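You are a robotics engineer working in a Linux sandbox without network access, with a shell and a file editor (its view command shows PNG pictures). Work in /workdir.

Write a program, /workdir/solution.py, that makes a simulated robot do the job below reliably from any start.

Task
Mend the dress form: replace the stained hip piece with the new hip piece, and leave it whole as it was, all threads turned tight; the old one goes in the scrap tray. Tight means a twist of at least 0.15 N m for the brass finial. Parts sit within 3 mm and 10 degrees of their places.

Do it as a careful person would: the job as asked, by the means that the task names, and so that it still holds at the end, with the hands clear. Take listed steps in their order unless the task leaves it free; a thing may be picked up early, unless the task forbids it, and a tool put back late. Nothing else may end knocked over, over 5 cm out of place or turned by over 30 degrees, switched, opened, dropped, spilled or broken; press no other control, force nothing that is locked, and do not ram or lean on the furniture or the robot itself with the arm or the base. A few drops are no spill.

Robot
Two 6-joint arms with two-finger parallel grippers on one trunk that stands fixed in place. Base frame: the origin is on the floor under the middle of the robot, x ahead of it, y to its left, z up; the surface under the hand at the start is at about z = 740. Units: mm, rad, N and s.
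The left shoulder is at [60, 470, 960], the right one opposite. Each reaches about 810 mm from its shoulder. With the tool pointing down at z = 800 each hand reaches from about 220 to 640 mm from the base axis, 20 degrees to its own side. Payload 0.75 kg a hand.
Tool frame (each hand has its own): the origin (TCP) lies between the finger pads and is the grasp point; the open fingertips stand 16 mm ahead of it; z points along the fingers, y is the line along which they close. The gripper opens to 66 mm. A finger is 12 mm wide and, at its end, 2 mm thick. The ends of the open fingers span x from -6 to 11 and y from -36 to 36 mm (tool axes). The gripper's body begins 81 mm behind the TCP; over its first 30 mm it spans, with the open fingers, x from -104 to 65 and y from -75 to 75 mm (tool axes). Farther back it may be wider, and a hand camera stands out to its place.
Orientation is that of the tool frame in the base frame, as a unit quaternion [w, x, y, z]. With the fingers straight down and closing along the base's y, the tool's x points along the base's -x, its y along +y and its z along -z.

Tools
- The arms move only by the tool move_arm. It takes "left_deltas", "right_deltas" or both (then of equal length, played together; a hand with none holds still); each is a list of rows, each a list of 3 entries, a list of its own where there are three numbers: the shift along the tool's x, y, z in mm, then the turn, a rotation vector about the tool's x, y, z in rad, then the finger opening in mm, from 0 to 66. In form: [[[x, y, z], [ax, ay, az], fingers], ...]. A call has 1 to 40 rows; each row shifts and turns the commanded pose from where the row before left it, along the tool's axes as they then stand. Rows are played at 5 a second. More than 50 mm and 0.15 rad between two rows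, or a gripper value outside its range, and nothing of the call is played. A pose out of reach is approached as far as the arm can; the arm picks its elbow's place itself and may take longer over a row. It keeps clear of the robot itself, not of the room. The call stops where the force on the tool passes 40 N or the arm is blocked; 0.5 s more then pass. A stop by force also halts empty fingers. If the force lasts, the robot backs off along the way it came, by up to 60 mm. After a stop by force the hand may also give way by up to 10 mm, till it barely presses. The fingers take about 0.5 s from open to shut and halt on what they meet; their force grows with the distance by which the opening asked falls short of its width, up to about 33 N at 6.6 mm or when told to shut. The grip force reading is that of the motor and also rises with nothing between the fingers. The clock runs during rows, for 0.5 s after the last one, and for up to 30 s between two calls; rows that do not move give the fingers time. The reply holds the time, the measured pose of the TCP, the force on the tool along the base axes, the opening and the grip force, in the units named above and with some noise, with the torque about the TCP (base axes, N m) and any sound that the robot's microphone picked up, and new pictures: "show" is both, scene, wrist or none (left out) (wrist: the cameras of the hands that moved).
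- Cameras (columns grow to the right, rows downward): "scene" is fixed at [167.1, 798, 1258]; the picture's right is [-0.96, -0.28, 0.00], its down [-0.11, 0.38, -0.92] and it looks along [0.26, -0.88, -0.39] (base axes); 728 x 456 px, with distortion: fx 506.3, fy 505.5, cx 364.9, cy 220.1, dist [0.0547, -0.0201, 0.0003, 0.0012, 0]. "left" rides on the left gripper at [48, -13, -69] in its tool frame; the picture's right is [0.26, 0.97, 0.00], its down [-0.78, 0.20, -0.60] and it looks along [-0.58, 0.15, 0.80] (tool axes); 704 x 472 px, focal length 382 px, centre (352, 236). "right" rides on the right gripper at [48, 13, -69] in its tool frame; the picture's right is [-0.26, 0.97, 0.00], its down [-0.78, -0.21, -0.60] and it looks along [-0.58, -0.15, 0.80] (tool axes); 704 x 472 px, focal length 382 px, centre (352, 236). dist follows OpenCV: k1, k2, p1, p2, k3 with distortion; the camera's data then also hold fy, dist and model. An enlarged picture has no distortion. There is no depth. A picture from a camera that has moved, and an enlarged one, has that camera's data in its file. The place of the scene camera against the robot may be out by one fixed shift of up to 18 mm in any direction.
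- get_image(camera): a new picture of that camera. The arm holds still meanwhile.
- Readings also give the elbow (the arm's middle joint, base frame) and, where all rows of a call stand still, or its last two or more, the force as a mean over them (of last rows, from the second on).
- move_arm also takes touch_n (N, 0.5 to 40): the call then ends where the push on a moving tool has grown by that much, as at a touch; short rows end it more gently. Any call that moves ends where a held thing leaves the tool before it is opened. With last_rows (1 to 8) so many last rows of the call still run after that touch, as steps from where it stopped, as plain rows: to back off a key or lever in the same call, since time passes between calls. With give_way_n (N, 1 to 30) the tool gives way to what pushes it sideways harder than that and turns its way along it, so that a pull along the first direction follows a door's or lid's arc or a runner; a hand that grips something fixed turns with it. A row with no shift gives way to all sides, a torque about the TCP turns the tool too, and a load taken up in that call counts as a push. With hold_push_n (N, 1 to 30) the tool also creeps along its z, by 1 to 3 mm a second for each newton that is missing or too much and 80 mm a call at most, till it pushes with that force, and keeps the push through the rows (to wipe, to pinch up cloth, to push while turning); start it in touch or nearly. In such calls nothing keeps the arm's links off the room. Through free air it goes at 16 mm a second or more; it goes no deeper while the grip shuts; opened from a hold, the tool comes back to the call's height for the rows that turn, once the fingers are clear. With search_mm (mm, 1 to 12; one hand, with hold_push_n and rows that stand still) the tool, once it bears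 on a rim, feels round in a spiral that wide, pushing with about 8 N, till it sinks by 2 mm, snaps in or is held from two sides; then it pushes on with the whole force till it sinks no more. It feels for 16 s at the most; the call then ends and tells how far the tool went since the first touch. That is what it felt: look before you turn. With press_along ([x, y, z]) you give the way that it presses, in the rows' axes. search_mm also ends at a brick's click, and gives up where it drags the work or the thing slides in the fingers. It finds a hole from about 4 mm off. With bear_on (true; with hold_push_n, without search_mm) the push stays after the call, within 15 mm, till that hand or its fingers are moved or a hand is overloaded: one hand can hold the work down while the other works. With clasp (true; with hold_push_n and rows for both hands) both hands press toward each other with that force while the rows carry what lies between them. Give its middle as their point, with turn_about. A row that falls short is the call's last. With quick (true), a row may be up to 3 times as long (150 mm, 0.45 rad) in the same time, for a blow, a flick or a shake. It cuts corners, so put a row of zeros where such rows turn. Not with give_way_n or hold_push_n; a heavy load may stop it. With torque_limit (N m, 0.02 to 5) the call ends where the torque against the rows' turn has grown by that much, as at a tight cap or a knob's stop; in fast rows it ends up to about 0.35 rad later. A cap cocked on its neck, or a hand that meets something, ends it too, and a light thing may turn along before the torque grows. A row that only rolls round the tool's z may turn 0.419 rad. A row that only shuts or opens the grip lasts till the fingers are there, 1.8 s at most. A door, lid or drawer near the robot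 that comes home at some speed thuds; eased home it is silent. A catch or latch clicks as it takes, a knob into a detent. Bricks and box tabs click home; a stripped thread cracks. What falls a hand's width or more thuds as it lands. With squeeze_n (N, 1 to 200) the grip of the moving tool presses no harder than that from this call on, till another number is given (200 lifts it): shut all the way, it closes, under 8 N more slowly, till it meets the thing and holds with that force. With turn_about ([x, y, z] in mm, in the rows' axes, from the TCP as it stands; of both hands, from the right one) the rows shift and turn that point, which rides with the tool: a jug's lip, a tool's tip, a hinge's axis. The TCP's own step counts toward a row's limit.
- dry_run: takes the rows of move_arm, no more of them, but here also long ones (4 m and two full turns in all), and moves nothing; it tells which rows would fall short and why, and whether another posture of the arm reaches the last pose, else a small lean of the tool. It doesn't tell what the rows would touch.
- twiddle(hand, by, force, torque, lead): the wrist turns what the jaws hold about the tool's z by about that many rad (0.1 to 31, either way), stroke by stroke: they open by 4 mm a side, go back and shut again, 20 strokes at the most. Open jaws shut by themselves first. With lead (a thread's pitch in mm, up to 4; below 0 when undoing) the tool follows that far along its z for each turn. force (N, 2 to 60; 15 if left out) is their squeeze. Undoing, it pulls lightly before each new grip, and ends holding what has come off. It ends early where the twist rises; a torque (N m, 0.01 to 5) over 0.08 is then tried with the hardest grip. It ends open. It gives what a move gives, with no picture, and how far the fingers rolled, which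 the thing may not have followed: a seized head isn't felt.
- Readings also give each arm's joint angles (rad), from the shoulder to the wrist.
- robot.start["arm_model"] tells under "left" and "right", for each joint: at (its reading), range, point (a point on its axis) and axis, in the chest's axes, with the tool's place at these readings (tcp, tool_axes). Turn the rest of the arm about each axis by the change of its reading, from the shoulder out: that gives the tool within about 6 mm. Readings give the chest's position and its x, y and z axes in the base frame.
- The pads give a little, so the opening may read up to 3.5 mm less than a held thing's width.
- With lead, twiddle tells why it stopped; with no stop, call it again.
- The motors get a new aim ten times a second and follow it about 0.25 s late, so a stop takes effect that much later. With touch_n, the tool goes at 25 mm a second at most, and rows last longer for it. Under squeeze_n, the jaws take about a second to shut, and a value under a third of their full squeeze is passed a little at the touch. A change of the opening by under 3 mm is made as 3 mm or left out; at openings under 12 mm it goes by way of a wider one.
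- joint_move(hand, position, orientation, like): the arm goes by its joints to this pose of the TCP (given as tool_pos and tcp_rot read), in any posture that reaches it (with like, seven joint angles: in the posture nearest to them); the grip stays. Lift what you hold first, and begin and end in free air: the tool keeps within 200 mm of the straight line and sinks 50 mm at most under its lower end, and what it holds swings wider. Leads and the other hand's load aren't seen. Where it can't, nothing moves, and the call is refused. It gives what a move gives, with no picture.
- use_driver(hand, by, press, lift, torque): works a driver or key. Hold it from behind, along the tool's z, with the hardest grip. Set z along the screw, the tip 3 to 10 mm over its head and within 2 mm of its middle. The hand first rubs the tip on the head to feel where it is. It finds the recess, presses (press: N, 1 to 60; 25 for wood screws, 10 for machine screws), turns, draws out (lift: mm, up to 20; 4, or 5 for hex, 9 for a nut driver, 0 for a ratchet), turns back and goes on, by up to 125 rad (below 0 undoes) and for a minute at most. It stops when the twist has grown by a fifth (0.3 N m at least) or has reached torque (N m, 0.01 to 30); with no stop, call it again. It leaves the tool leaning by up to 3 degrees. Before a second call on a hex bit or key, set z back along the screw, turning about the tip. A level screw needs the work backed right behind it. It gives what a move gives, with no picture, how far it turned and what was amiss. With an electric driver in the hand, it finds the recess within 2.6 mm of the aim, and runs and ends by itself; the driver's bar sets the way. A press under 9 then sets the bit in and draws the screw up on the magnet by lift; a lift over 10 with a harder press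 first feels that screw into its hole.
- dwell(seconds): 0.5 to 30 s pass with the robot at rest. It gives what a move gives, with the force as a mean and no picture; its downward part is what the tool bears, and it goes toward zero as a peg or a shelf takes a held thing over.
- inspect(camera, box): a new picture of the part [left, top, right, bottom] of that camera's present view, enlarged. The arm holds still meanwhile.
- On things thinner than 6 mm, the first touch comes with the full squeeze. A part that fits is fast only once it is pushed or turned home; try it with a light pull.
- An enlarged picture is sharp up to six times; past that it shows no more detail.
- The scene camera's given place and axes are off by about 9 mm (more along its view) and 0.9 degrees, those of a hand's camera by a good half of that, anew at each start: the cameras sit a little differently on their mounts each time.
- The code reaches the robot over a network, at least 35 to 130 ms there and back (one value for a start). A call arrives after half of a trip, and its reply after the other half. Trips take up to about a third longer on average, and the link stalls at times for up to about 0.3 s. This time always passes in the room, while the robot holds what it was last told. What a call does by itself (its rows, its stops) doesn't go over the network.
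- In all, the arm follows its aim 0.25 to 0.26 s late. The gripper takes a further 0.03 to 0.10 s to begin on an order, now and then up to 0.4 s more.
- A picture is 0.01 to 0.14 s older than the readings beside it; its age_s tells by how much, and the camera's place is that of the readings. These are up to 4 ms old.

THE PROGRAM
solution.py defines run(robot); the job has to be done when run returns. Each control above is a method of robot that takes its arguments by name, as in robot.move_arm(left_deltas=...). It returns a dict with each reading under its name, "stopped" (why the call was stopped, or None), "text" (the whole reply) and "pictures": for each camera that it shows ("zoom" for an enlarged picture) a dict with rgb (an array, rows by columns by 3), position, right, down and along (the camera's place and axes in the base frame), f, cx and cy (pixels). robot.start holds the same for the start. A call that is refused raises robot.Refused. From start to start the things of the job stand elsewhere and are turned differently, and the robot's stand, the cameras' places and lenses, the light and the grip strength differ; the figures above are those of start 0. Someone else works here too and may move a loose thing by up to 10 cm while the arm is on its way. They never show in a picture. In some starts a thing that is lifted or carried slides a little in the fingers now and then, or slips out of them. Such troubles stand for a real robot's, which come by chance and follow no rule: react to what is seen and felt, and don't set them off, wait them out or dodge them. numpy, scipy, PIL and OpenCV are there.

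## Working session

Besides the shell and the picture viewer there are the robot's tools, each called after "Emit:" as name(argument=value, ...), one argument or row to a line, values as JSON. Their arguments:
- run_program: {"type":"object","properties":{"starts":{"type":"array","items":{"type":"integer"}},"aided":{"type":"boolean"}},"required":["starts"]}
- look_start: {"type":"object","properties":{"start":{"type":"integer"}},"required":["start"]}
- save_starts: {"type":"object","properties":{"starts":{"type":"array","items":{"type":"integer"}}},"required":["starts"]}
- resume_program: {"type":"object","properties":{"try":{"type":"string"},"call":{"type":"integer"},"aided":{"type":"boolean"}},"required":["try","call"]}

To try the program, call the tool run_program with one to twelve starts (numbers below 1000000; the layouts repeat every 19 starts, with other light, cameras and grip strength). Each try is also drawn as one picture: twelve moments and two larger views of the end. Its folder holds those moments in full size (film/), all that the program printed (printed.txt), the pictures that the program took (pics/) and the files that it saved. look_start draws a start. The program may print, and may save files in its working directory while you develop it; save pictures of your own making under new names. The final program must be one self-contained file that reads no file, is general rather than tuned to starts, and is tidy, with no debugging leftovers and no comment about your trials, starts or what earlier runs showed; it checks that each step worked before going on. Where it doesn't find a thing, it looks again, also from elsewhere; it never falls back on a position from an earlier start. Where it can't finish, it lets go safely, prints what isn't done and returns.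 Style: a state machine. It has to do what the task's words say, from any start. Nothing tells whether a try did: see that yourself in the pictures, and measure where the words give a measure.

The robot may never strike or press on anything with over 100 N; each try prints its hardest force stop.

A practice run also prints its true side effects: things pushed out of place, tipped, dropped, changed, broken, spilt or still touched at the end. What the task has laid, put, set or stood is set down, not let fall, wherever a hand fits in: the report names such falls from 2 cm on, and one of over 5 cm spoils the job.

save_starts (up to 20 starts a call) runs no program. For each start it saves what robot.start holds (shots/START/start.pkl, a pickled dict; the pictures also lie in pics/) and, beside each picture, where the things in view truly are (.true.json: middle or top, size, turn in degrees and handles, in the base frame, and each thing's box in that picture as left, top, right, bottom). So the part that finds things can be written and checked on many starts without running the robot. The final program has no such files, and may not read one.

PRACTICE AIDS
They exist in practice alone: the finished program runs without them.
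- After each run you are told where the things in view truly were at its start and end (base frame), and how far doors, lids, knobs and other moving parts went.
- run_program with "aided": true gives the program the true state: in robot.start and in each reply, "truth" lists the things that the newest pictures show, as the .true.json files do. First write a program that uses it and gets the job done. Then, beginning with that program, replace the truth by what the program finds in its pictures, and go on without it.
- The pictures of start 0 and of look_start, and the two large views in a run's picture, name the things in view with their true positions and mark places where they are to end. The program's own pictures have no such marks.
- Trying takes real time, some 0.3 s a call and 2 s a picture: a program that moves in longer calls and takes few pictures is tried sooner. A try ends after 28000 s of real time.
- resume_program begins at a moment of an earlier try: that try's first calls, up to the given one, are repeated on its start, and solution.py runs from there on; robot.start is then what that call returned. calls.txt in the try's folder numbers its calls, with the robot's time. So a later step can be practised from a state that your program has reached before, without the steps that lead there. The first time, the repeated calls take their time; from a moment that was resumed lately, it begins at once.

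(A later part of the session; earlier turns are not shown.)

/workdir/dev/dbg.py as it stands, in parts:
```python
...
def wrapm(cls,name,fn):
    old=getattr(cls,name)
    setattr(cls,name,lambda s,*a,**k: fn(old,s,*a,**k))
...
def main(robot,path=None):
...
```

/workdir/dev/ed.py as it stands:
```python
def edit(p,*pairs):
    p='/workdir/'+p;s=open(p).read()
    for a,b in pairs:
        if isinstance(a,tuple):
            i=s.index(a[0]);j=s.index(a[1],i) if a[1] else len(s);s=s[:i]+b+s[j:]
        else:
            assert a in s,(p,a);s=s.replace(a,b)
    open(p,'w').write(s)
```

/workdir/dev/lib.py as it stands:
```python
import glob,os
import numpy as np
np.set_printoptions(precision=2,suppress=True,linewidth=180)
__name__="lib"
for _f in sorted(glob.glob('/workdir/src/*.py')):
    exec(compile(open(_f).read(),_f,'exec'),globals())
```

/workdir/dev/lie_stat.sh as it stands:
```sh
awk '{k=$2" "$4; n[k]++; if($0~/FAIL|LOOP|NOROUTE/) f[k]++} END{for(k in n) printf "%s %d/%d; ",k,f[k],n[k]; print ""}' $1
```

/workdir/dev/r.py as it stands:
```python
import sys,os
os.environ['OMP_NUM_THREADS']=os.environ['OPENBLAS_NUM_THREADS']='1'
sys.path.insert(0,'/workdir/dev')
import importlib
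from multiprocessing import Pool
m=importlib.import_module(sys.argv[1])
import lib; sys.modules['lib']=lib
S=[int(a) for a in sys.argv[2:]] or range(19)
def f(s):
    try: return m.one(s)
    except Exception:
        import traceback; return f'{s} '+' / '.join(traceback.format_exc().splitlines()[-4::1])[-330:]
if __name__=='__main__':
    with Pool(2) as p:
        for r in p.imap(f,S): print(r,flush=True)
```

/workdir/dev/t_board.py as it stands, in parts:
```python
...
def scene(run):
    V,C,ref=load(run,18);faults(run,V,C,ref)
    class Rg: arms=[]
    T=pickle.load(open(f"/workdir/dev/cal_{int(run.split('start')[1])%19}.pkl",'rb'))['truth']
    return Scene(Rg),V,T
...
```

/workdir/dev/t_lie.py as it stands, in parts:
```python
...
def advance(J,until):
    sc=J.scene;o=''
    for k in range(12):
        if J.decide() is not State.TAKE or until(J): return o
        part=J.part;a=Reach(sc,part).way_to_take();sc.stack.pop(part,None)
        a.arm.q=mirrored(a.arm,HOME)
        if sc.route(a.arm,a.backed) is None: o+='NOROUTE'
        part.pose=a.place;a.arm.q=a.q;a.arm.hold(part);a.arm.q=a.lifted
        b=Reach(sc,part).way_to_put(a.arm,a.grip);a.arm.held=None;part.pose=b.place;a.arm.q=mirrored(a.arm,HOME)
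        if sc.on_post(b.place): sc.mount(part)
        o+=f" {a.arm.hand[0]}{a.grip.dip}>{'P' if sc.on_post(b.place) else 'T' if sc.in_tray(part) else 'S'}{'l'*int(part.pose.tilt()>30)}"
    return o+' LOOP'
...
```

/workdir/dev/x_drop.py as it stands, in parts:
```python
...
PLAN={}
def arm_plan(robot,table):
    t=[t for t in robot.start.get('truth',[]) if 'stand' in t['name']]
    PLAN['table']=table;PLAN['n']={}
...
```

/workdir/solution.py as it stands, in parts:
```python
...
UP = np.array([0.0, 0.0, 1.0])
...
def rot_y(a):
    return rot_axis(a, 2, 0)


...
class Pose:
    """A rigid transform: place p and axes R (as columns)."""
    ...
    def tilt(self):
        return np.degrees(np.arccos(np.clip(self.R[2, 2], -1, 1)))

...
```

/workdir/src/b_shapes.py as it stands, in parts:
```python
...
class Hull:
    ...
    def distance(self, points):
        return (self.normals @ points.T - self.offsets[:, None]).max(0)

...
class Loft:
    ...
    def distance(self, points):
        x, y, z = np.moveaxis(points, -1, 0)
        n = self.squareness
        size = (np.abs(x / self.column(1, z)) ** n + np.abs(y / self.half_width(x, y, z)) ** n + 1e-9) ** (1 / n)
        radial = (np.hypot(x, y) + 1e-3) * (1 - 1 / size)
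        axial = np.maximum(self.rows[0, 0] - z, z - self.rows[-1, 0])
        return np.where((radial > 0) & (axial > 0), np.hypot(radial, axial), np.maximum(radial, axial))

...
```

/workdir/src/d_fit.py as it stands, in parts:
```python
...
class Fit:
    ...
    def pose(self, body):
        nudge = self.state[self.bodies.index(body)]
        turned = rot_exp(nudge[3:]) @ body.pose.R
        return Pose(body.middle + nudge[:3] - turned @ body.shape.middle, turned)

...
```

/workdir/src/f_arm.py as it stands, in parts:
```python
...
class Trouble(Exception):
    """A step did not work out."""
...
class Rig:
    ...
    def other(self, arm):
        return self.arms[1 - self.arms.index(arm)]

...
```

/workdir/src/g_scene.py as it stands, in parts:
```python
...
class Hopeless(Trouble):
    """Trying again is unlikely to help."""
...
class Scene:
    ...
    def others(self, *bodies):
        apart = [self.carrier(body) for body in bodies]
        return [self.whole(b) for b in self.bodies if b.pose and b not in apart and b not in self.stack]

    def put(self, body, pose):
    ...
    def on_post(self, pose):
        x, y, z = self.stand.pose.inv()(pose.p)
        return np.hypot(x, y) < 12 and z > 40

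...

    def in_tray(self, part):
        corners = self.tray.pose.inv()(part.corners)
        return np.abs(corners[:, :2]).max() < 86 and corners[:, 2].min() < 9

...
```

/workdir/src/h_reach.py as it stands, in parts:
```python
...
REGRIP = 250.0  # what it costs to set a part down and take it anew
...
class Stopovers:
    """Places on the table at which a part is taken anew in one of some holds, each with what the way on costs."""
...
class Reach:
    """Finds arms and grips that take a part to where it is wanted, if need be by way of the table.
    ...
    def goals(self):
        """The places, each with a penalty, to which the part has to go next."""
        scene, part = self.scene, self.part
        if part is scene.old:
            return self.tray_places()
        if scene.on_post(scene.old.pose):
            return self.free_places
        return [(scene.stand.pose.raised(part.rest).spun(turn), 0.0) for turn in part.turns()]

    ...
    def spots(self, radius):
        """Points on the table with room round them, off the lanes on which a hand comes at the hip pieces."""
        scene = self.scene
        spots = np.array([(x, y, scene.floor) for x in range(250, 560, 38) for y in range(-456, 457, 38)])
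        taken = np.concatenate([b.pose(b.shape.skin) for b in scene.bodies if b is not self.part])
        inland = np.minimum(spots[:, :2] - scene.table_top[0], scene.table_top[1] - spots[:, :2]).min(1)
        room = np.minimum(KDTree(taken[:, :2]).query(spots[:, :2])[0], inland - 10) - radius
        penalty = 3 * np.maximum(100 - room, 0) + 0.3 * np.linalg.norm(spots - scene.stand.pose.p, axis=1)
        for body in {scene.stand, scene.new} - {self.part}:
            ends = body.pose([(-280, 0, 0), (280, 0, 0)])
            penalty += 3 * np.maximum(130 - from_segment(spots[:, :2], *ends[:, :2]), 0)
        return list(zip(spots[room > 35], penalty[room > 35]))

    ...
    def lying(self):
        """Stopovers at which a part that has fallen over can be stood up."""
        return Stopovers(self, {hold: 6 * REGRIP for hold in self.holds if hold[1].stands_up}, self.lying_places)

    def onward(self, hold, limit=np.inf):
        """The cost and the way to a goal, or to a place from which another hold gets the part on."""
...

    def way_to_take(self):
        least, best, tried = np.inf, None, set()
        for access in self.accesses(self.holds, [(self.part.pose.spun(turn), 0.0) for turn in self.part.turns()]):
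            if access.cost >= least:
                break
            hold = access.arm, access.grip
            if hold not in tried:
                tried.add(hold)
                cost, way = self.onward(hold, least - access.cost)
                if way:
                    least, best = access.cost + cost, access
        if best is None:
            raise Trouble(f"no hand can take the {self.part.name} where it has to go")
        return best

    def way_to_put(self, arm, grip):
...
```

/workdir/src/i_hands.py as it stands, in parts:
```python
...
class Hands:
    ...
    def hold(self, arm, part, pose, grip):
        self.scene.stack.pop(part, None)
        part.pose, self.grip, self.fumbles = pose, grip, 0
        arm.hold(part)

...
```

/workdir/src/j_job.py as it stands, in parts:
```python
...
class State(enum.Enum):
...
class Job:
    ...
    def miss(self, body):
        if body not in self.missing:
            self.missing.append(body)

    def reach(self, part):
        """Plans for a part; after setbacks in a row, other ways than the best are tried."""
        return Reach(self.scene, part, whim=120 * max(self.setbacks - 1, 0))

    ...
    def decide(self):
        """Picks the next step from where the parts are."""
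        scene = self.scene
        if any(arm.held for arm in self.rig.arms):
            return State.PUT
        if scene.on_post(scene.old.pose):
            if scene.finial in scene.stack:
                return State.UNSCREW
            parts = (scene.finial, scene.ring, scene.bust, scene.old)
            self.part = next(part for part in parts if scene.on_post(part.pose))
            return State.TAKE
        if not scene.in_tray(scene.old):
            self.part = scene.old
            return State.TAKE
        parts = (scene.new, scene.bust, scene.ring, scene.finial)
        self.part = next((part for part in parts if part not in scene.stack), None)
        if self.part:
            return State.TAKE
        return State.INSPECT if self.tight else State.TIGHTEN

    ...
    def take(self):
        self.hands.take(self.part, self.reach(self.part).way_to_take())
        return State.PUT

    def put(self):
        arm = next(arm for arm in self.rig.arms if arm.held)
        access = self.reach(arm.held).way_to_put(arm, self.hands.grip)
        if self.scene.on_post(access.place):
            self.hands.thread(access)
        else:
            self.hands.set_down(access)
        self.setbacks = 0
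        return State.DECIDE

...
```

```bash
cd /workdir/dev; python3 r.py t_plan > plan_before.txt; python3 - <<'E'
from ed import edit
edit('src/h_reach.py',
("""        if scene.on_post(scene.old.pose):
            return self.free_places
""","""        if part is not scene.due():
            return self.free_places
"""),
("for y in range(-456, 457, 38)])","for y in range(-532, 533, 38)])"),
("""        penalty = 3 * np.maximum(100 - room, 0) + 0.3 * np.linalg.norm(spots - scene.stand.pose.p, axis=1)
""","""        penalty = 3 * np.maximum(100 - room, 0) + (room < 35) * 6 * REGRIP
        penalty += 0.3 * np.linalg.norm(spots - scene.stand.pose.p, axis=1)
"""),
("return list(zip(spots[room > 35], penalty[room > 35]))","return list(zip(spots[room > 12], penalty[room > 12]))"),
("""        return Stopovers(self, {hold: 6 * REGRIP for hold in self.holds if hold[1].stands_up}, self.lying_places)
""","""        costs = {hold: self.onward(hold)[0] + 6 * REGRIP for hold in self.holds if hold[1].stands_up}
        return Stopovers(self, {hold: cost for hold, cost in costs.items() if cost < np.inf}, self.lying_places)
"""),
("""        if best is None:
            raise Trouble(f"no hand can take the {self.part.name} where it has to go")
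        return best
""","""        return best
"""),
("""    def way_to_take(self):
""","""    def way_to_take(self):
        \"\"\"The cheapest access from which the part gets to a goal; None where there is none.\"\"\"
"""))
edit('src/g_scene.py',
("""    def in_tray(self, part):
""","""    def due(self):
        \"\"\"The part that goes on the post next; none before the stained one is in the tray.\"\"\"
        waiting = [part for part in (self.new, self.bust, self.ring, self.finial) if part not in self.stack]
        return waiting[0] if waiting and self.in_tray(self.old) else None

    def beside(self, part):
        \"\"\"The loose parts that may be in the way of a hand that comes for this one, the nearest first.\"\"\"
        gaps = {other: other.distance(part.corners).min() for other in self.others(part)
                if isinstance(other, Part) and not (other is self.old and self.in_tray(other))}
        return sorted((other for other in gaps if gaps[other] < 110), key=gaps.get)

    def in_tray(self, part):
"""))
edit('src/j_job.py',
(("        if not scene.in_tray(scene.old):\n            self.part = scene.old","        if self.part:\n"),"""        self.part = scene.due() if scene.in_tray(scene.old) else scene.old
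"""),
("""        self.hands.take(self.part, self.reach(self.part).way_to_take())
        return State.PUT
""","""        \"\"\"Takes the part or, where no hand gets at it, one that is in its way.\"\"\"
        for part in (self.part, *self.scene.beside(self.part)):
            access = self.reach(part).way_to_take()
            if access:
                self.hands.take(part, access)
                return State.PUT
        self.miss(self.part)
        raise Hopeless(f"no hand can take the {self.part.name} where it has to go")
"""))
edit('dev/t_lie.py',("part=J.part;a=Reach(sc,part).way_to_take();sc.stack.pop(part,None)","""for part in (J.part,*sc.beside(J.part)):
            a=Reach(sc,part).way_to_take()
            if a: break
        else: raise Trouble('x')
        if part is not J.part: o+=' ['+part.name[:3]+']'
        sc.stack.pop(part,None)"""))
E
sed -n 45,75p ../src/j_job.py; python3 r.py t_plan > plan_after.txt; diff <(sed 's/ [0-9]*s//g' plan_before.txt) <(sed 's/ [0-9]*s//g' plan_after.txt); awk '{printf "%s ",$NF}' plan_before.txt; echo; awk '{printf "%s ",$NF}' plan_after.txt
```

```text
    def miss(self, body):
        if body not in self.missing:
            self.missing.append(body)

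    def reach(self, part):
        """Plans for a part; after setbacks in a row, other ways than the best are tried."""
        return Reach(self.scene, part, whim=120 * max(self.setbacks - 1, 0))

    def explore(self):
        self.scene.explore()
        self.explored = True
        return State.DECIDE

    def decide(self):
        """Picks the next step from where the parts are."""
        scene = self.scene
        if any(arm.held for arm in self.rig.arms):
            return State.PUT
        if scene.on_post(scene.old.pose):
            if scene.finial in scene.stack:
                return State.UNSCREW
            parts = (scene.finial, scene.ring, scene.bust, scene.old)
            self.part = next(part for part in parts if scene.on_post(part.pose))
            return State.TAKE
        self.part = scene.due() if scene.in_tray(scene.old) else scene.old
        if self.part:
            return State.TAKE
        return State.INSPECT if self.tight else State.TIGHTEN

    def unscrew(self):
1,4c1,4
< 0 [ 168 -592  932  628] turn l dip80 160 |fin l72 31>133 [440 418] |nec l72 29>247 [288 -76] |bus r44 35>213 [ 554 -228] |sta r33 164>18 T |new l47 217>92 P |bus r44 37>22 P |nec l72 57>18 P |fin l72 26>26 P TIGHTEN
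< 1 [ 166 -697  934  526] turn r dip90 210 |fin r72 27>111 [440   0] |nec r90 18>149 [ 516 -456] |bus r38 17>239 [ 478 -190] |sta r33 19>11 T |new l47 179>357 P |bus r38 33>10 P |nec r90 29>14 P |fin r72 35>21 P TIGHTEN
< 2 [ 196 -649  970  578] turn l dip72 160 |fin r72 33>153 [ 402 -418] |nec l72 31>178 [516 418] |bus r38 29>231 [ 554 -456] |sta r33 88>20 T |new l33 23>16 P |bus r38 26>14 P |nec l72 47>26 P |fin r72 25>30 P TIGHTEN
< 3 [ 195 -638  968  587] turn r dip80 160 |fin r72 31>136 [ 554 -418] |nec l62 67>143 [516  76] |bus l44 38>235 [326 418] |sta r33 99>18 T |new l33 25>55 P |bus l44 38>35 P |nec l62 76>51 P |fin r72 27>22 P TIGHTEN
---
> 0 [ 168 -592  932  628] turn l dip80 160 |fin l72 31>133 [440 418] |nec l72 29>170 [554 494] |bus l38 21>222 [326 494] |sta r33 164>18 T |new l47 217>92 P |bus l38 30>21 P |nec l72 48>23 P |fin l72 26>26 P TIGHTEN
> 1 [ 166 -697  934  526] turn r dip90 210 |fin r72 27>111 [440   0] |nec r90 18>149 [ 516 -456] |bus r38 17>196 [ 364 -532] |sta r33 19>11 T |new l47 179>357 P |bus r38 24>17 P |nec r90 29>14 P |fin r72 35>21 P TIGHTEN
> 2 [ 196 -649  970  578] turn l dip72 160 |fin r72 33>153 [ 402 -418] |nec l72 31>178 [516 418] |bus r38 29>179 [ 554 -494] |sta r33 88>20 T |new l33 23>16 P |bus r38 25>16 P |nec l72 47>26 P |fin r72 25>30 P TIGHTEN
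> 3 [ 195 -638  968  587] turn r dip80 160 |fin r72 31>136 [ 554 -418] |nec r72 31>185 [ 326 -494] |bus l44 38>177 [516  76] |sta r33 99>18 T |new l33 25>55 P |bus l44 39>29 P |nec r72 47>32 P |fin r72 27>22 P TIGHTEN
8,12c8,12
< 7 [ 201 -745  966  476] turn r dip90 200 |fin r90 22>155 [ 516 -190] |nec r90 22>181 [288   0] |bus l38 70>226 [554 342] |sta r33 40>15 T |new l90 158>504 [402 380] |new l33 19>89 P |bus l38 24>59 P |nec r90 38>6 P |fin r90 22>6 P TIGHTEN
< 8 [ 248 -648  933  575] turn l dip72 140 |fin l72 33>144 [364 -38] |nec l72 30>229 [326  76] |bus r38 57>301 [ 554 -456] |sta r33 82>18 T |new l33 24>10 P |bus r38 24>49 P |nec l72 52>19 P |fin l72 35>16 P TIGHTEN
< 9 [ 169 -488  937  735] turn l dip80 160 |fin l72 30>97 [554 266] |nec l72 29>211 [326  38] |bus l58 128>492 [554 418] |sta l20 259>103 T |new l53 208>497 P |bus l58 130>120 P |nec l72 53>17 P |fin l72 29>17 P TIGHTEN
< 10 [ 193 -537  962  686] turn l dip80 180 |fin l72 31>70 [326  38] |nec l72 28>162 [326 -76] |bus l38 18>298 [554 456] |sta l33 20>530 [440 -38] |sta r39 46>25 T |new l33 36>16 P |bus l38 23>11 P |nec l72 64>18 P |fin l72 32>17 P TIGHTEN
< 11 [ 195 -544  965  680] turn l dip72 160 |fin r72 46>154 [ 554 -380] |nec r72 36>189 [ 326 -418] |bus l38 24>317 [288 114] |sta r20 235>93 T |new l33 157>62 P |bus l38 25>8 P |nec r72 47>36 P |fin r72 27>35 P TIGHTEN
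---
> 7 [ 201 -745  966  476] turn r dip90 200 |fin r90 22>155 [ 516 -190] |nec r90 22>171 [ 554 -532] |bus l38 70>226 [554 342] |sta r33 40>15 T |new l90 158>448 [326  38] |new r28 41>17 P |bus l38 24>59 P |nec r90 31>14 P |fin r90 22>6 P TIGHTEN
> 8 [ 248 -648  933  575] turn l dip72 140 |fin l72 33>144 [364 -38] |nec l72 30>229 [326  76] |bus r38 57>210 [ 554 -494] |sta r33 82>17 T |new l33 24>10 P |bus r38 24>50 P |nec l72 52>19 P |fin l72 35>16 P TIGHTEN
> 9 [ 169 -488  937  735] turn l dip80 160 |fin l72 30>97 [554 266] |nec l72 29>211 [326  38] |bus l58 128>457 [288 532] |sta l20 259>103 T |new l14 246>178 P |bus l58 133>127 P |nec l72 53>17 P |fin l72 29>17 P TIGHTEN
> 10 [ 193 -537  962  686] turn l dip80 180 |fin l72 31>70 [326  38] |nec l72 28>160 [554 494] |bus l38 18>205 [326 532] |sta l33 20>381 [402 -76] |sta r33 33>5 T |new l33 36>16 P |bus l38 29>14 P |nec l72 48>22 P |fin l72 32>17 P TIGHTEN
> 11 [ 195 -544  965  680] turn l dip72 160 |fin r72 46>154 [ 554 -380] |nec r72 36>189 [ 326 -418] |bus l38 24>300 [554 532] |sta r20 235>93 T |new l33 157>62 P |bus l38 24>18 P |nec r72 47>36 P |fin r72 27>35 P TIGHTEN
18c18
< 17 [ 248 -706  923  523] turn r dip72 120 |fin r72 33>102 [ 554 -190] |nec r72 31>224 [326   0] |bus l38 24>296 [440 418] |sta r33 21>13 T |new l33 43>30 P |bus l38 24>15 P |nec r72 54>16 P |fin r72 31>17 P TIGHTEN
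---
> 17 [ 248 -706  923  523] turn r dip72 120 |fin r72 33>102 [ 554 -190] |nec r72 31>193 [ 554 -532] |bus r38 19>268 [364  76] |sta r33 21>13 T |new l33 43>30 P |bus r38 33>12 P |nec r72 48>25 P |fin r72 31>17 P TIGHTEN
8s 5s 9s 10s 4s 10s 5s 8s 7s 7s 8s 9s 4s 6s 8s 4s 8s 4s 9s 
11s 6s 11s 6s 5s 11s 5s 5s 9s 9s 9s 10s 4s 7s 9s 5s 9s 6s 10s 
```

```bash
cd /workdir/dev; python3 - <<'E'
from ed import edit
edit('src/h_reach.py',("for y in range(-532, 533, 38)])","for y in range(-456, 457, 38)])"))
E
python3 r.py t_plan > plan_after.txt; diff <(sed 's/ [0-9]*s//g' plan_before.txt) <(sed 's/ [0-9]*s//g' plan_after.txt);  time python3 r.py t_lie2 > lie_2.txt; bash lie_stat.sh lie_2.txt; grep 'FAIL\|LOOP\|NOROUTE\|\[[a-z]' lie_2.txt | sort -k2,2 -k4,4 -s; awk '{t=$NF; sub("s","",t); if (t+0>15) print}' lie_2.txt
```

```text
Still running in the background as job /tmp/bash_jobs.1000/b3cf173c545c (pid 6146).
```

```bash
cat /tmp/bash_jobs.1000/b3cf173c545c/stdout /tmp/bash_jobs.1000/b3cf173c545c/stderr
```

```text
fin L 2/38; new D 1/9; bus L 3/57; sta L 2/38; fin D 2/19; nec D 2/38; new U 0/10; sta D 0/9; nec U 2/19; new L 3/38; sta U 0/10; 
0 bus 1 L [644 314] az158 (leafl 4) FAIL 0s
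8 bus 2 L [579  54] az160 (stand 7) FAIL 0s
15 bus 2 L [600 140] az-134 (stand 31) FAIL 0s
1 fin 2 D [ 273 -230] az-10 (scrap 4) FAIL 1s
17 fin 2 D [601 -13] az148 (leafl 24) FAIL 0s
0 fin 0 L [399  51] az119 (stand 6) FAIL 0s
14 fin 0 L [686   4] az138 (leafl 39) FAIL 0s
1 nec 1 D [ 309 -181] az-55 (stand 4) FAIL 0s
11 nec 0 D [ 562 -134] az63 (leafl 30) FAIL 1s
14 nec 2 U [579  46] az0 (leafl 11) FAIL 0s
16 nec 2 U [686  -2] az0 (leafl 29) FAIL 0s
3 new 2 D [543 162] az-30 (spare 6) FAIL 8s
17 new 2 D [ 602 -205] az-55 (finia 18) [fin] r72>S r-48>Sl r33>P 7s
9 new 0 L [ 680 -235] az144 (leafl 67) FAIL 0s
10 new 0 L [686  80] az1 (leafl 9) FAIL 0s
15 new 0 L [602 118] az80 (stand 50) FAIL 0s
3 sta 1 L [589  78] az-143 (neck  28) FAIL 1s
7 sta 1 L [ 518 -129] az160 (finia 20) FAIL 1s
3 bus 1 L [306 145] az142 (spare 34) l15>P 20s
3 bus 2 L [276 -69] az-11 (stand 55) r33>S r44>P 25s
4 bus 2 L [339 156] az-84 (stand 27) l-5>Sl l33>S l38>P 18s
5 bus 1 L [379  98] az-17 (stand 9) l33>S r58>P 17s
11 new 1 L [285 -99] az50 (scrap 39) r-25>Sl r14>P 19s
11 new 2 D [504  11] az115 (stand 25) l-58>Sl l33>P 16s
11 bus 1 L [291  27] az-61 (stand 9) l15>P 17s
12 bus 2 L [280   1] az-169 (scrap 19) l-5>Sl l33>P 32s
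14 bus 2 L [684 469] az11 (spare 160) l-25>Sl l33>S l44>P 28s
15 bus 0 L [611 233] az-99 (stand 70) l-25>Sl l50>S l38>P 19s
16 bus 0 L [355 -53] az-44 (scrap 50) l-5>P 17s
16 bus 1 L [427   9] az75 (stand 18) l15>P 16s
18 bus 1 L [579 -25] az-47 (stand 20) l-48>Sl l33>S l44>P 25s

real	11m10.345s
user	21m25.136s
sys	0m1.012s
```

```bash
cd /workdir/dev; python3 - <<'E'
from ed import edit
edit('src/g_scene.py',(("    def beside(self, part):","    def in_tray(self, part):"),""))
edit('src/j_job.py',(('        """Takes the part or, where',"    def put(self):"),"""        access = self.reach(self.part).way_to_take()
        if access is None:
            self.miss(self.part)
            raise Hopeless(f"no hand can take the {self.part.name} where it has to go")
        self.hands.take(self.part, access)
        return State.PUT

"""))
edit('dev/t_lie.py',("(J.part,*sc.beside(J.part))","(J.part,)"))
E
cat x_drop.py stub_drop.py dbg.py build.sh lg.sh
```

```text
"practice only: lets a carried part fall once, to try the recovery"
from dbg import *
PLAN={}
def arm_plan(robot,table):
    t=[t for t in robot.start.get('truth',[]) if 'stand' in t['name']]
    PLAN['table']=table;PLAN['n']={}
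def _go(old,s,arm,q,**k):
    if arm.held and 'todo' not in PLAN:
        x=G['T']['dress form stand']['centre'];key=min(PLAN['xy'],key=lambda k:np.hypot(*np.subtract(PLAN['xy'][k],x[:2])))
        PLAN['todo']=list(PLAN['table'].get(key,[]));log('drops',key,PLAN['todo'])
    if arm.held:
        n=PLAN['n'][arm.held.name]=PLAN['n'].get(arm.held.name,0)+1
        for d in PLAN['todo']:
            name,nth,share,tilt=d
            if name in arm.held.name and n==nth:
                PLAN['todo'].remove(d);way=s.route(arm,q)
                path=[q for a,b in zip([arm.q,*way],way) for q in eased(a,b,arm.chain,0.6)]
                path=path[:max(1,int(share*len(path)))];arm.follow(path)
                if tilt: arm.follow([arm.q+[0,0,0,0,0,tilt*k/5] for k in range(1,6)])
                log('DROP',arm.held.name,ps(arm.held.pose));print('(forced drop)',arm.held.name)
                arm.set_jaws(66);arm.rig.note(arm.rig.robot.dwell(seconds=1.0));arm.set_jaws(0)
                raise Trouble('forced drop')
    return old(s,arm,q,**k)
wrapm(Scene,'go',_go)
PLAN['xy']={k:pickle.load(open(f'/workdir/dev/cal_{k}.pkl','rb'))['truth']['dress form stand']['centre'][:2] for k in range(19)}
import sys; sys.path.insert(0,'/workdir/dev')
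from dbg import *
import x_drop
def run(robot):
    Job.PATIENCE=10
    x_drop.arm_plan(robot,{10:[('bust',1,0.6,0)],11:[('bust',2,0.5,0.9)],13:[('stained',1,0.5,1.2)],14:[('new',1,0.4,1.2)],15:[('ring',1,0.5,0),('finial',2,0.5,0)],17:[('finial',1,0.5,0)],16:[('bust',1,0.9,0.8)],18:[('new',1,0.7,0),('ring',2,0.8,0.7)]})
    main(robot)
"development logging: wraps the program's classes"
import sys; sys.path.insert(0,'/workdir/dev')
import lib, pickle, time, os
from lib import *
LOG=open('log.txt','w',buffering=1)
G=dict(rig=None,T={},n=0,calls=0)
def log(*a): print(f"{G['rig'].reply['time_s'] if G['rig'] else 0:6.1f}",*a,file=LOG)
lib.log=log
def wrapm(cls,name,fn):
    old=getattr(cls,name)
    setattr(cls,name,lambda s,*a,**k: fn(old,s,*a,**k))
def _init(old,s,robot):
    class W:
        def __getattr__(w,k):
            f=getattr(robot,k)
            if not callable(f) or k=='Refused': return f
            def g(*a,**kw): G['calls']+=1;return f(*a,**kw)
            return g
    old(s,W());G['rig']=s
wrapm(Rig,'__init__',_init)
def _note(old,s,r):
    old(s,r)
    for t in r.get('truth',[]): G['T'][t['name']]=t
    if r['stopped']: log('STOP',r['stopped'])
    if any('out of reach' in k for k in r): log('SHORT',[(k,r[k]) for k in r if 'out of reach' in k])
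wrapm(Rig,'note',_note)
def d6(a,b): d=a.to(b);return np.r_[d[:3],np.degrees(d[3:])].round(1)
def ps(p): return f"{p.p.round(1)} yaw{np.degrees(p.yaw()):.0f} tilt{p.tilt():.1f}"
def draw(v,bodies,others=(),size=520):
    S=[Sighting(b,v,[o for o in list(bodies)+list(others) if o is not b],1.0) for b in bodies]
    im=v.image.rgb[...,::-1].copy();im=(255*(im/255.)**0.8).astype(np.uint8)
    for b,s in zip(bodies,S):
        votes=s.pull(b.pose,v.camera,0.2)[4]
        for u,k in zip(s.uv,votes): cv2.circle(im,tuple((u*16).astype(int)),20,(0,255,0) if k>0.4 else (0,0,255),-1,cv2.LINE_AA,4)
    return im
os.makedirs('f',exist_ok=True)
def _fit(old,s,spreads,views,others=(),reach=6.0,*a,**k):
    old(s,spreads,views,others,reach,*a,**k);G['n']+=1
    log(f"  fit#{G['n']}",len(views),' | '.join(f"{b.name} s{s.score(b):.2f} n{int(s._count[i].sum())} d{d6(b.pose,s.pose(b))}" for i,b in enumerate(s.bodies)))
    if len(views)<=4:
        B=[b.at(s.pose(b)) for b in s.bodies]
        cv2.imwrite(f"f/{G['n']:03d}.jpg",np.hstack([draw(v.nudged(d),B,others) for v,d in zip(views,s.state[len(B):])]),[1,80])
        if False:
            W=[copy.copy(v) for v in views]
            for w in W: w._tones={};w.hands=[Body(h.name,None,h.pose) for h in w.hands];w.rgb=cv2.imencode('.jpg',w.rgb,[1,97])[1]
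            pickle.dump(dict(views=W,bodies=[(b.name,b.pose,s.pose(b),spreads[b],b.shape.height) for b in s.bodies],others=[(b.name,b.pose) for b in others],T=dict(G['T'])),open(f"f/{G['n']:03d}.pkl",'wb'))
wrapm(Fit,'__init__',_fit)
def _go(old,s,arm,q,**k):
    t=time.time();old(s,arm,q,**k);log('  go',arm.hand,q.round(2),'err',d6(arm.tool,arm.chain.true_pose(q))[:3])
wrapm(Scene,'go',_go)
def _solve(old,s,g):
    t=time.time();n=old(s,g);log('calib',n,f'{time.time()-t:.0f}s');return n
wrapm(Calibration,'solve',_solve)
def _settle(old,s,goal,*a,**k):
    c=G['calls'];b=d6(s.tool,goal);m=old(s,goal,*a,**k);log('  settle',s.hand,b,'->',d6(s.tool,goal),f"miss {m:.1f} n{G['calls']-c}");return m
wrapm(Arm,'settle',_settle)
def _glide(old,s,goal,*a,**k):
    old(s,goal,*a,**k);log('  glide',s.hand,goal.p.round(0),'left',d6(s.tool,goal),'F',s.rig.reply[s.hand+'_force'])
wrapm(Arm,'glide',_glide)
def _jaws(old,s,o,**k):
    old(s,o,**k);log('  jaws',s.hand,o,k,s.opening)
wrapm(Arm,'set_jaws',_jaws)
def truth(): return '; '.join(f"{k[:14]} {t['centre']} {t['yaw']} {t['tilt']}" for k,t in G['T'].items() if 'centre' in t and 'leaf' not in k)
def dump(sc,name,J=None,state='decide'):
    pickle.dump(dict(state=state,time=sc.rig.reply['time_s'],pos=[sc.rig.reply[h+'_tool_pos'] for h in HANDS],tight=J and J.tight,grip=J and J.hands.grip,missing=J and [b.name for b in J.missing],poses={b.name:b.pose for b in sc.bodies},floor=sc.floor,top=sc.table_top,stack={b.name:z for b,z in sc.stack.items()},T=G['T'],calls=G['calls'],
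        arms=[dict(faults=a.chain.faults,q=a.q,command=a.command,friction=a.friction,doubt=a.doubt,drift=a.drift,jaws=a.jaws,held=a.held and a.held.name,carry=a.carry) for a in sc.rig.arms],
        start={k:v if k!='pictures' else {h:dict(p,rgb=np.zeros(p['rgb'].shape[:2]+(0,),np.uint8)) for h,p in v.items()} for k,v in sc.rig.robot.start.items()}),open(name,'wb'))

def _state(name):
    def w(old,s):
        G['job']=s;log(f"== {name} call {G['calls']}",s.part.name if s.part and name in('take','put') else '');log('   T',truth())
        if name in('decide','recover','put') and s.explored: dump(s.scene,f"s{G['calls']}.pkl",s,name)
        try: return old(s)
        except Exception as e: log('!!',repr(e));raise
    wrapm(Job,name,w)
for n in 'explore decide unscrew take put tighten inspect recover'.split(): _state(n)
def _way(old,s,*a):
    t=time.time();w=old(s,*a);log(f'  way {w.arm.hand} dip{w.grip.dip} az{heading((w.place@w.grip.pose).R@[-1,0,1]):.0f} cost{w.cost:.0f}',ps(w.place),f'{time.time()-t:.0f}s');return w
wrapm(Reach,'way_to_take',_way);wrapm(Reach,'way_to_put',_way)
def _meas(old,s,*a):
    old(s,*a);log(f'  height {s.height:.2f} stand',ps(s.scene.stand.pose),[(G['T'].get(k,{}).get('centre'),G['T'].get(k,{}).get('yaw')) for k in('dress form stand','brass finial')])
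wrapm(Wrench,'measure',_meas)
def _swing(old,s,az,**k):
    old(s,az,**k)
    if s.arm.jaws==0: log(f'  swing {az:.0f} twist {s.arm.twist:.2f} open {s.arm.opening} off',d6(s.arm.tool,s.pose(az))[:3],'F',s.scene.rig.reply[s.arm.hand+'_force'],'H',s.helper.tool.p.round(1),s.scene.rig.reply[s.helper.hand+'_force'])
wrapm(Wrench,'swing',_swing)
def resume(robot,path):
    D=pickle.load(open(path,'rb'))
    class W:
        def __getattr__(s,k): return getattr(robot,k)
    w=W();w.start=D['start']
    J=Job(w);sc=J.scene;by={b.name:b for b in sc.bodies}
    for b in sc.bodies: b.pose=D['poses'][b.name]
    sc.floor=D['floor'];sc.table_top=D.get('top',([260,-500],[900,500]));sc.stack={by[n]:z for n,z in D['stack'].items()};G['T']=D['T'];G['calls']=D['calls']
    for a,d in zip(J.rig.arms,D['arms']):
        a.chain.faults=d['faults'];a.q=d['q'];a.command=d['command'];a.friction=d['friction'];a.doubt=d['doubt'];a.drift=d['drift'];a.jaws=d['jaws'];a.held=d['held'] and by[d['held']];a.carry=d['carry']
    J.explored=True;J.tight=D['tight'];J.hands.grip=D['grip'];J.missing=[by[n] for n in D['missing']]
    J.rig.note(J.rig.robot.dwell(seconds=0.5))
    J.state=State[D.get('state','decide').upper()]
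    return J

SERVO=open('servo.pkl','wb')
def _play(old,s,rows,*a,**k):
    q0=s.q
    old(s,rows,*a,**k);r=s.rig.reply
    pickle.dump(dict(hand=s.hand,t=r['time_s'],q0=q0,q=s.q,command=s.command,F=r[s.hand+'_force'],M=r[s.hand+'_wrist_torque'],held=bool(s.held),jaws=s.jaws,n=len(rows),tag=G.get('tag'),friction=s.friction),SERVO);SERVO.flush();G['tag']=None
wrapm(Arm,'play',_play)
def _follow(old,s,path,free=True,relax=True,**k):
    G['tag']=('follow',np.array([s.q,*path])[-5:],free,relax);return old(s,path,free,relax,**k)
wrapm(Arm,'follow',_follow)
def _nudge(old,s,q,*a,**k):
    G['tag']=('nudge',np.array([s.q,q]),True,True);return old(s,q,*a,**k)
wrapm(Arm,'nudge',_nudge)
def main(robot,path=None):
    try:
        if robot.start['time_s']>0:
            if path is None:
                for f in sorted(glob.glob('/workdir/runs/*/s[0-9]*.pkl'),reverse=True):
                    D=pickle.load(open(f,'rb'))
                    if abs(D.get('time',-9)-robot.start['time_s'])<1.0 and np.abs(np.array(D['pos'])-[robot.start[h+'_tool_pos'] for h in HANDS]).max()<1.5: path=f;break
            log('resume',path);J=resume(robot,path);J.run(J.state)
        else: Job(robot).run()
    finally: log('END',truth())
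#!/bin/bash
# builds the self-contained solution.py
cd /workdir; cat src/*.py > solution.py
python3 - <<'P'
import ast,re,collections
s=open('/workdir/solution.py').read();t=ast.parse(s)
words=collections.Counter(re.findall(r'[A-Za-z_][A-Za-z_0-9]*',s))
names=set()
for n in ast.walk(t):
    if isinstance(n,(ast.FunctionDef,ast.ClassDef)): names.add(n.name)
    elif isinstance(n,ast.Name) and isinstance(n.ctx,ast.Store): names.add(n.id)
    elif isinstance(n,ast.Attribute) and isinstance(n.ctx,ast.Store): names.add(n.attr)
    elif isinstance(n,ast.alias): names.add(n.asname or n.name)
    elif isinstance(n,ast.arg): names.add(n.arg)
print('used once:',sorted(n for n in names if words[n]==1))
print('long:',[(i+1,len(l)) for i,l in enumerate(s.split('\n')) if len(l)>120])
print(len(s.split('\n')),'lines')
P
#!/bin/bash
# lg.sh RUN_START [from-time [to-time]] : compact log (runs of fits at one time are cut to the first three)
awk -v a=${2:-0} -v b=${3:-99999} '$1>=a && $1<=b' /workdir/runs/$1/log.txt | grep -v '   T' | awk '{if($2~/^fit#/){k++; if(k>3){if(k==4)print "  ..";next}} else k=0; print}' | sed -E 's/ sd\[[^]]*\]//g; s/ +/ /g; s/\[ /[/g; s/ \]/]/g; s/-0\. /0 /g; s/([0-9])\.([] ])/\1\2/g; s/\.0,/,/g; s/\.0\]/]/g; s/ piece//g; s/\] left \[([^ ]+ [^ ]+ [^] ]+)[^]]*\] F/] rest[\1] F/' | cut -c1-${W:-130}
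```

```bash
cd /workdir/dev; cat > x_flip.py <<'E'
"practice only: has the parked ring turned upside down, to try the way back"
from dbg import *
import x_drop
S=dict(stage=0)
def _decide(old,s):
    st=old(s);sc=s.scene;r=sc.ring
    if 'todo' not in x_drop.PLAN or x_drop.PLAN['key'] not in S['keys'] or st is not State.TAKE or sc.on_post(r.pose): return st
    if S['stage']==0: r.pose=r.pose@Pose(10*UP,rot_y(np.pi));S['stage']=1;print('(belief flipped)')
    if S['stage']==1:
        if r.pose.tilt()>20: s.part=r;return State.TAKE
        S['stage']=2;s.miss(r);print('(parked upside down)');return State.RECOVER
    return st
wrapm(Job,'decide',_decide)
E
sed -i "s/PLAN\['todo'\]=list/PLAN['key']=key;PLAN['todo']=list/" x_drop.py
sed -i "s/t=time.time();w=old(s,\*a);log(f'  way/t=time.time();w=old(s,*a);w and log(f'  way/" dbg.py
cat > stub_flip.py <<'E'
import sys; sys.path.insert(0,'/workdir/dev')
from dbg import *
import x_drop, x_flip
def run(robot):
    x_flip.S['keys']=(5,9,15,2)
    x_drop.arm_plan(robot,{0:[('ring',1,0.6,1.5)],3:[('ring',1,0.4,-1.5),('new',1,0.5,1.4)],7:[('ring',2,0.5,1.4),('stained',1,0.6,1.5)],14:[('bust',1,0.5,0.8),('ring',1,0.8,1.5)],8:[('finial',1,0.6,1.0),('bust',2,0.5,0.5)],12:[('ring',1,0.7,-1.2),('finial',2,0.6,0)]})
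    main(robot)
E
cd ..; cp -r src snap/src_12; cp dev/stub_flip.py solution.py; cd dev; python3 r.py t_lost 0 1; python3 r.py t_board 70 73 59 41
```

```text
036_start13 True 7s [ 351. -144.  773.] true (345, -140, 774) tilt 106 score 0.65
036_start11 True 12s [ 538. -146.  766.] true (543, -142, 768) tilt 87 score 0.69
70 038_start47 | leafl 0.75 0 | stand 0.56 3 | scrap 0.66 4 | spare 0.65 2 | new h 0.54 2
73 038_start50 | leafl 0.72 0 | stand 0.46 2 | scrap 0.70 5 | spare 0.55 1 | new h 0.45 1
59 037_start36 | leafl 0.70 0 | stand 0.43 9 | scrap 0.61 5 | spare 0.50 14 | new h 0.42 12
41 035_start28 | leafl 0.66 0 | stand 0.50 3 | scrap 0.66 3 | spare 0.64 1 | new h 0.42 2
```

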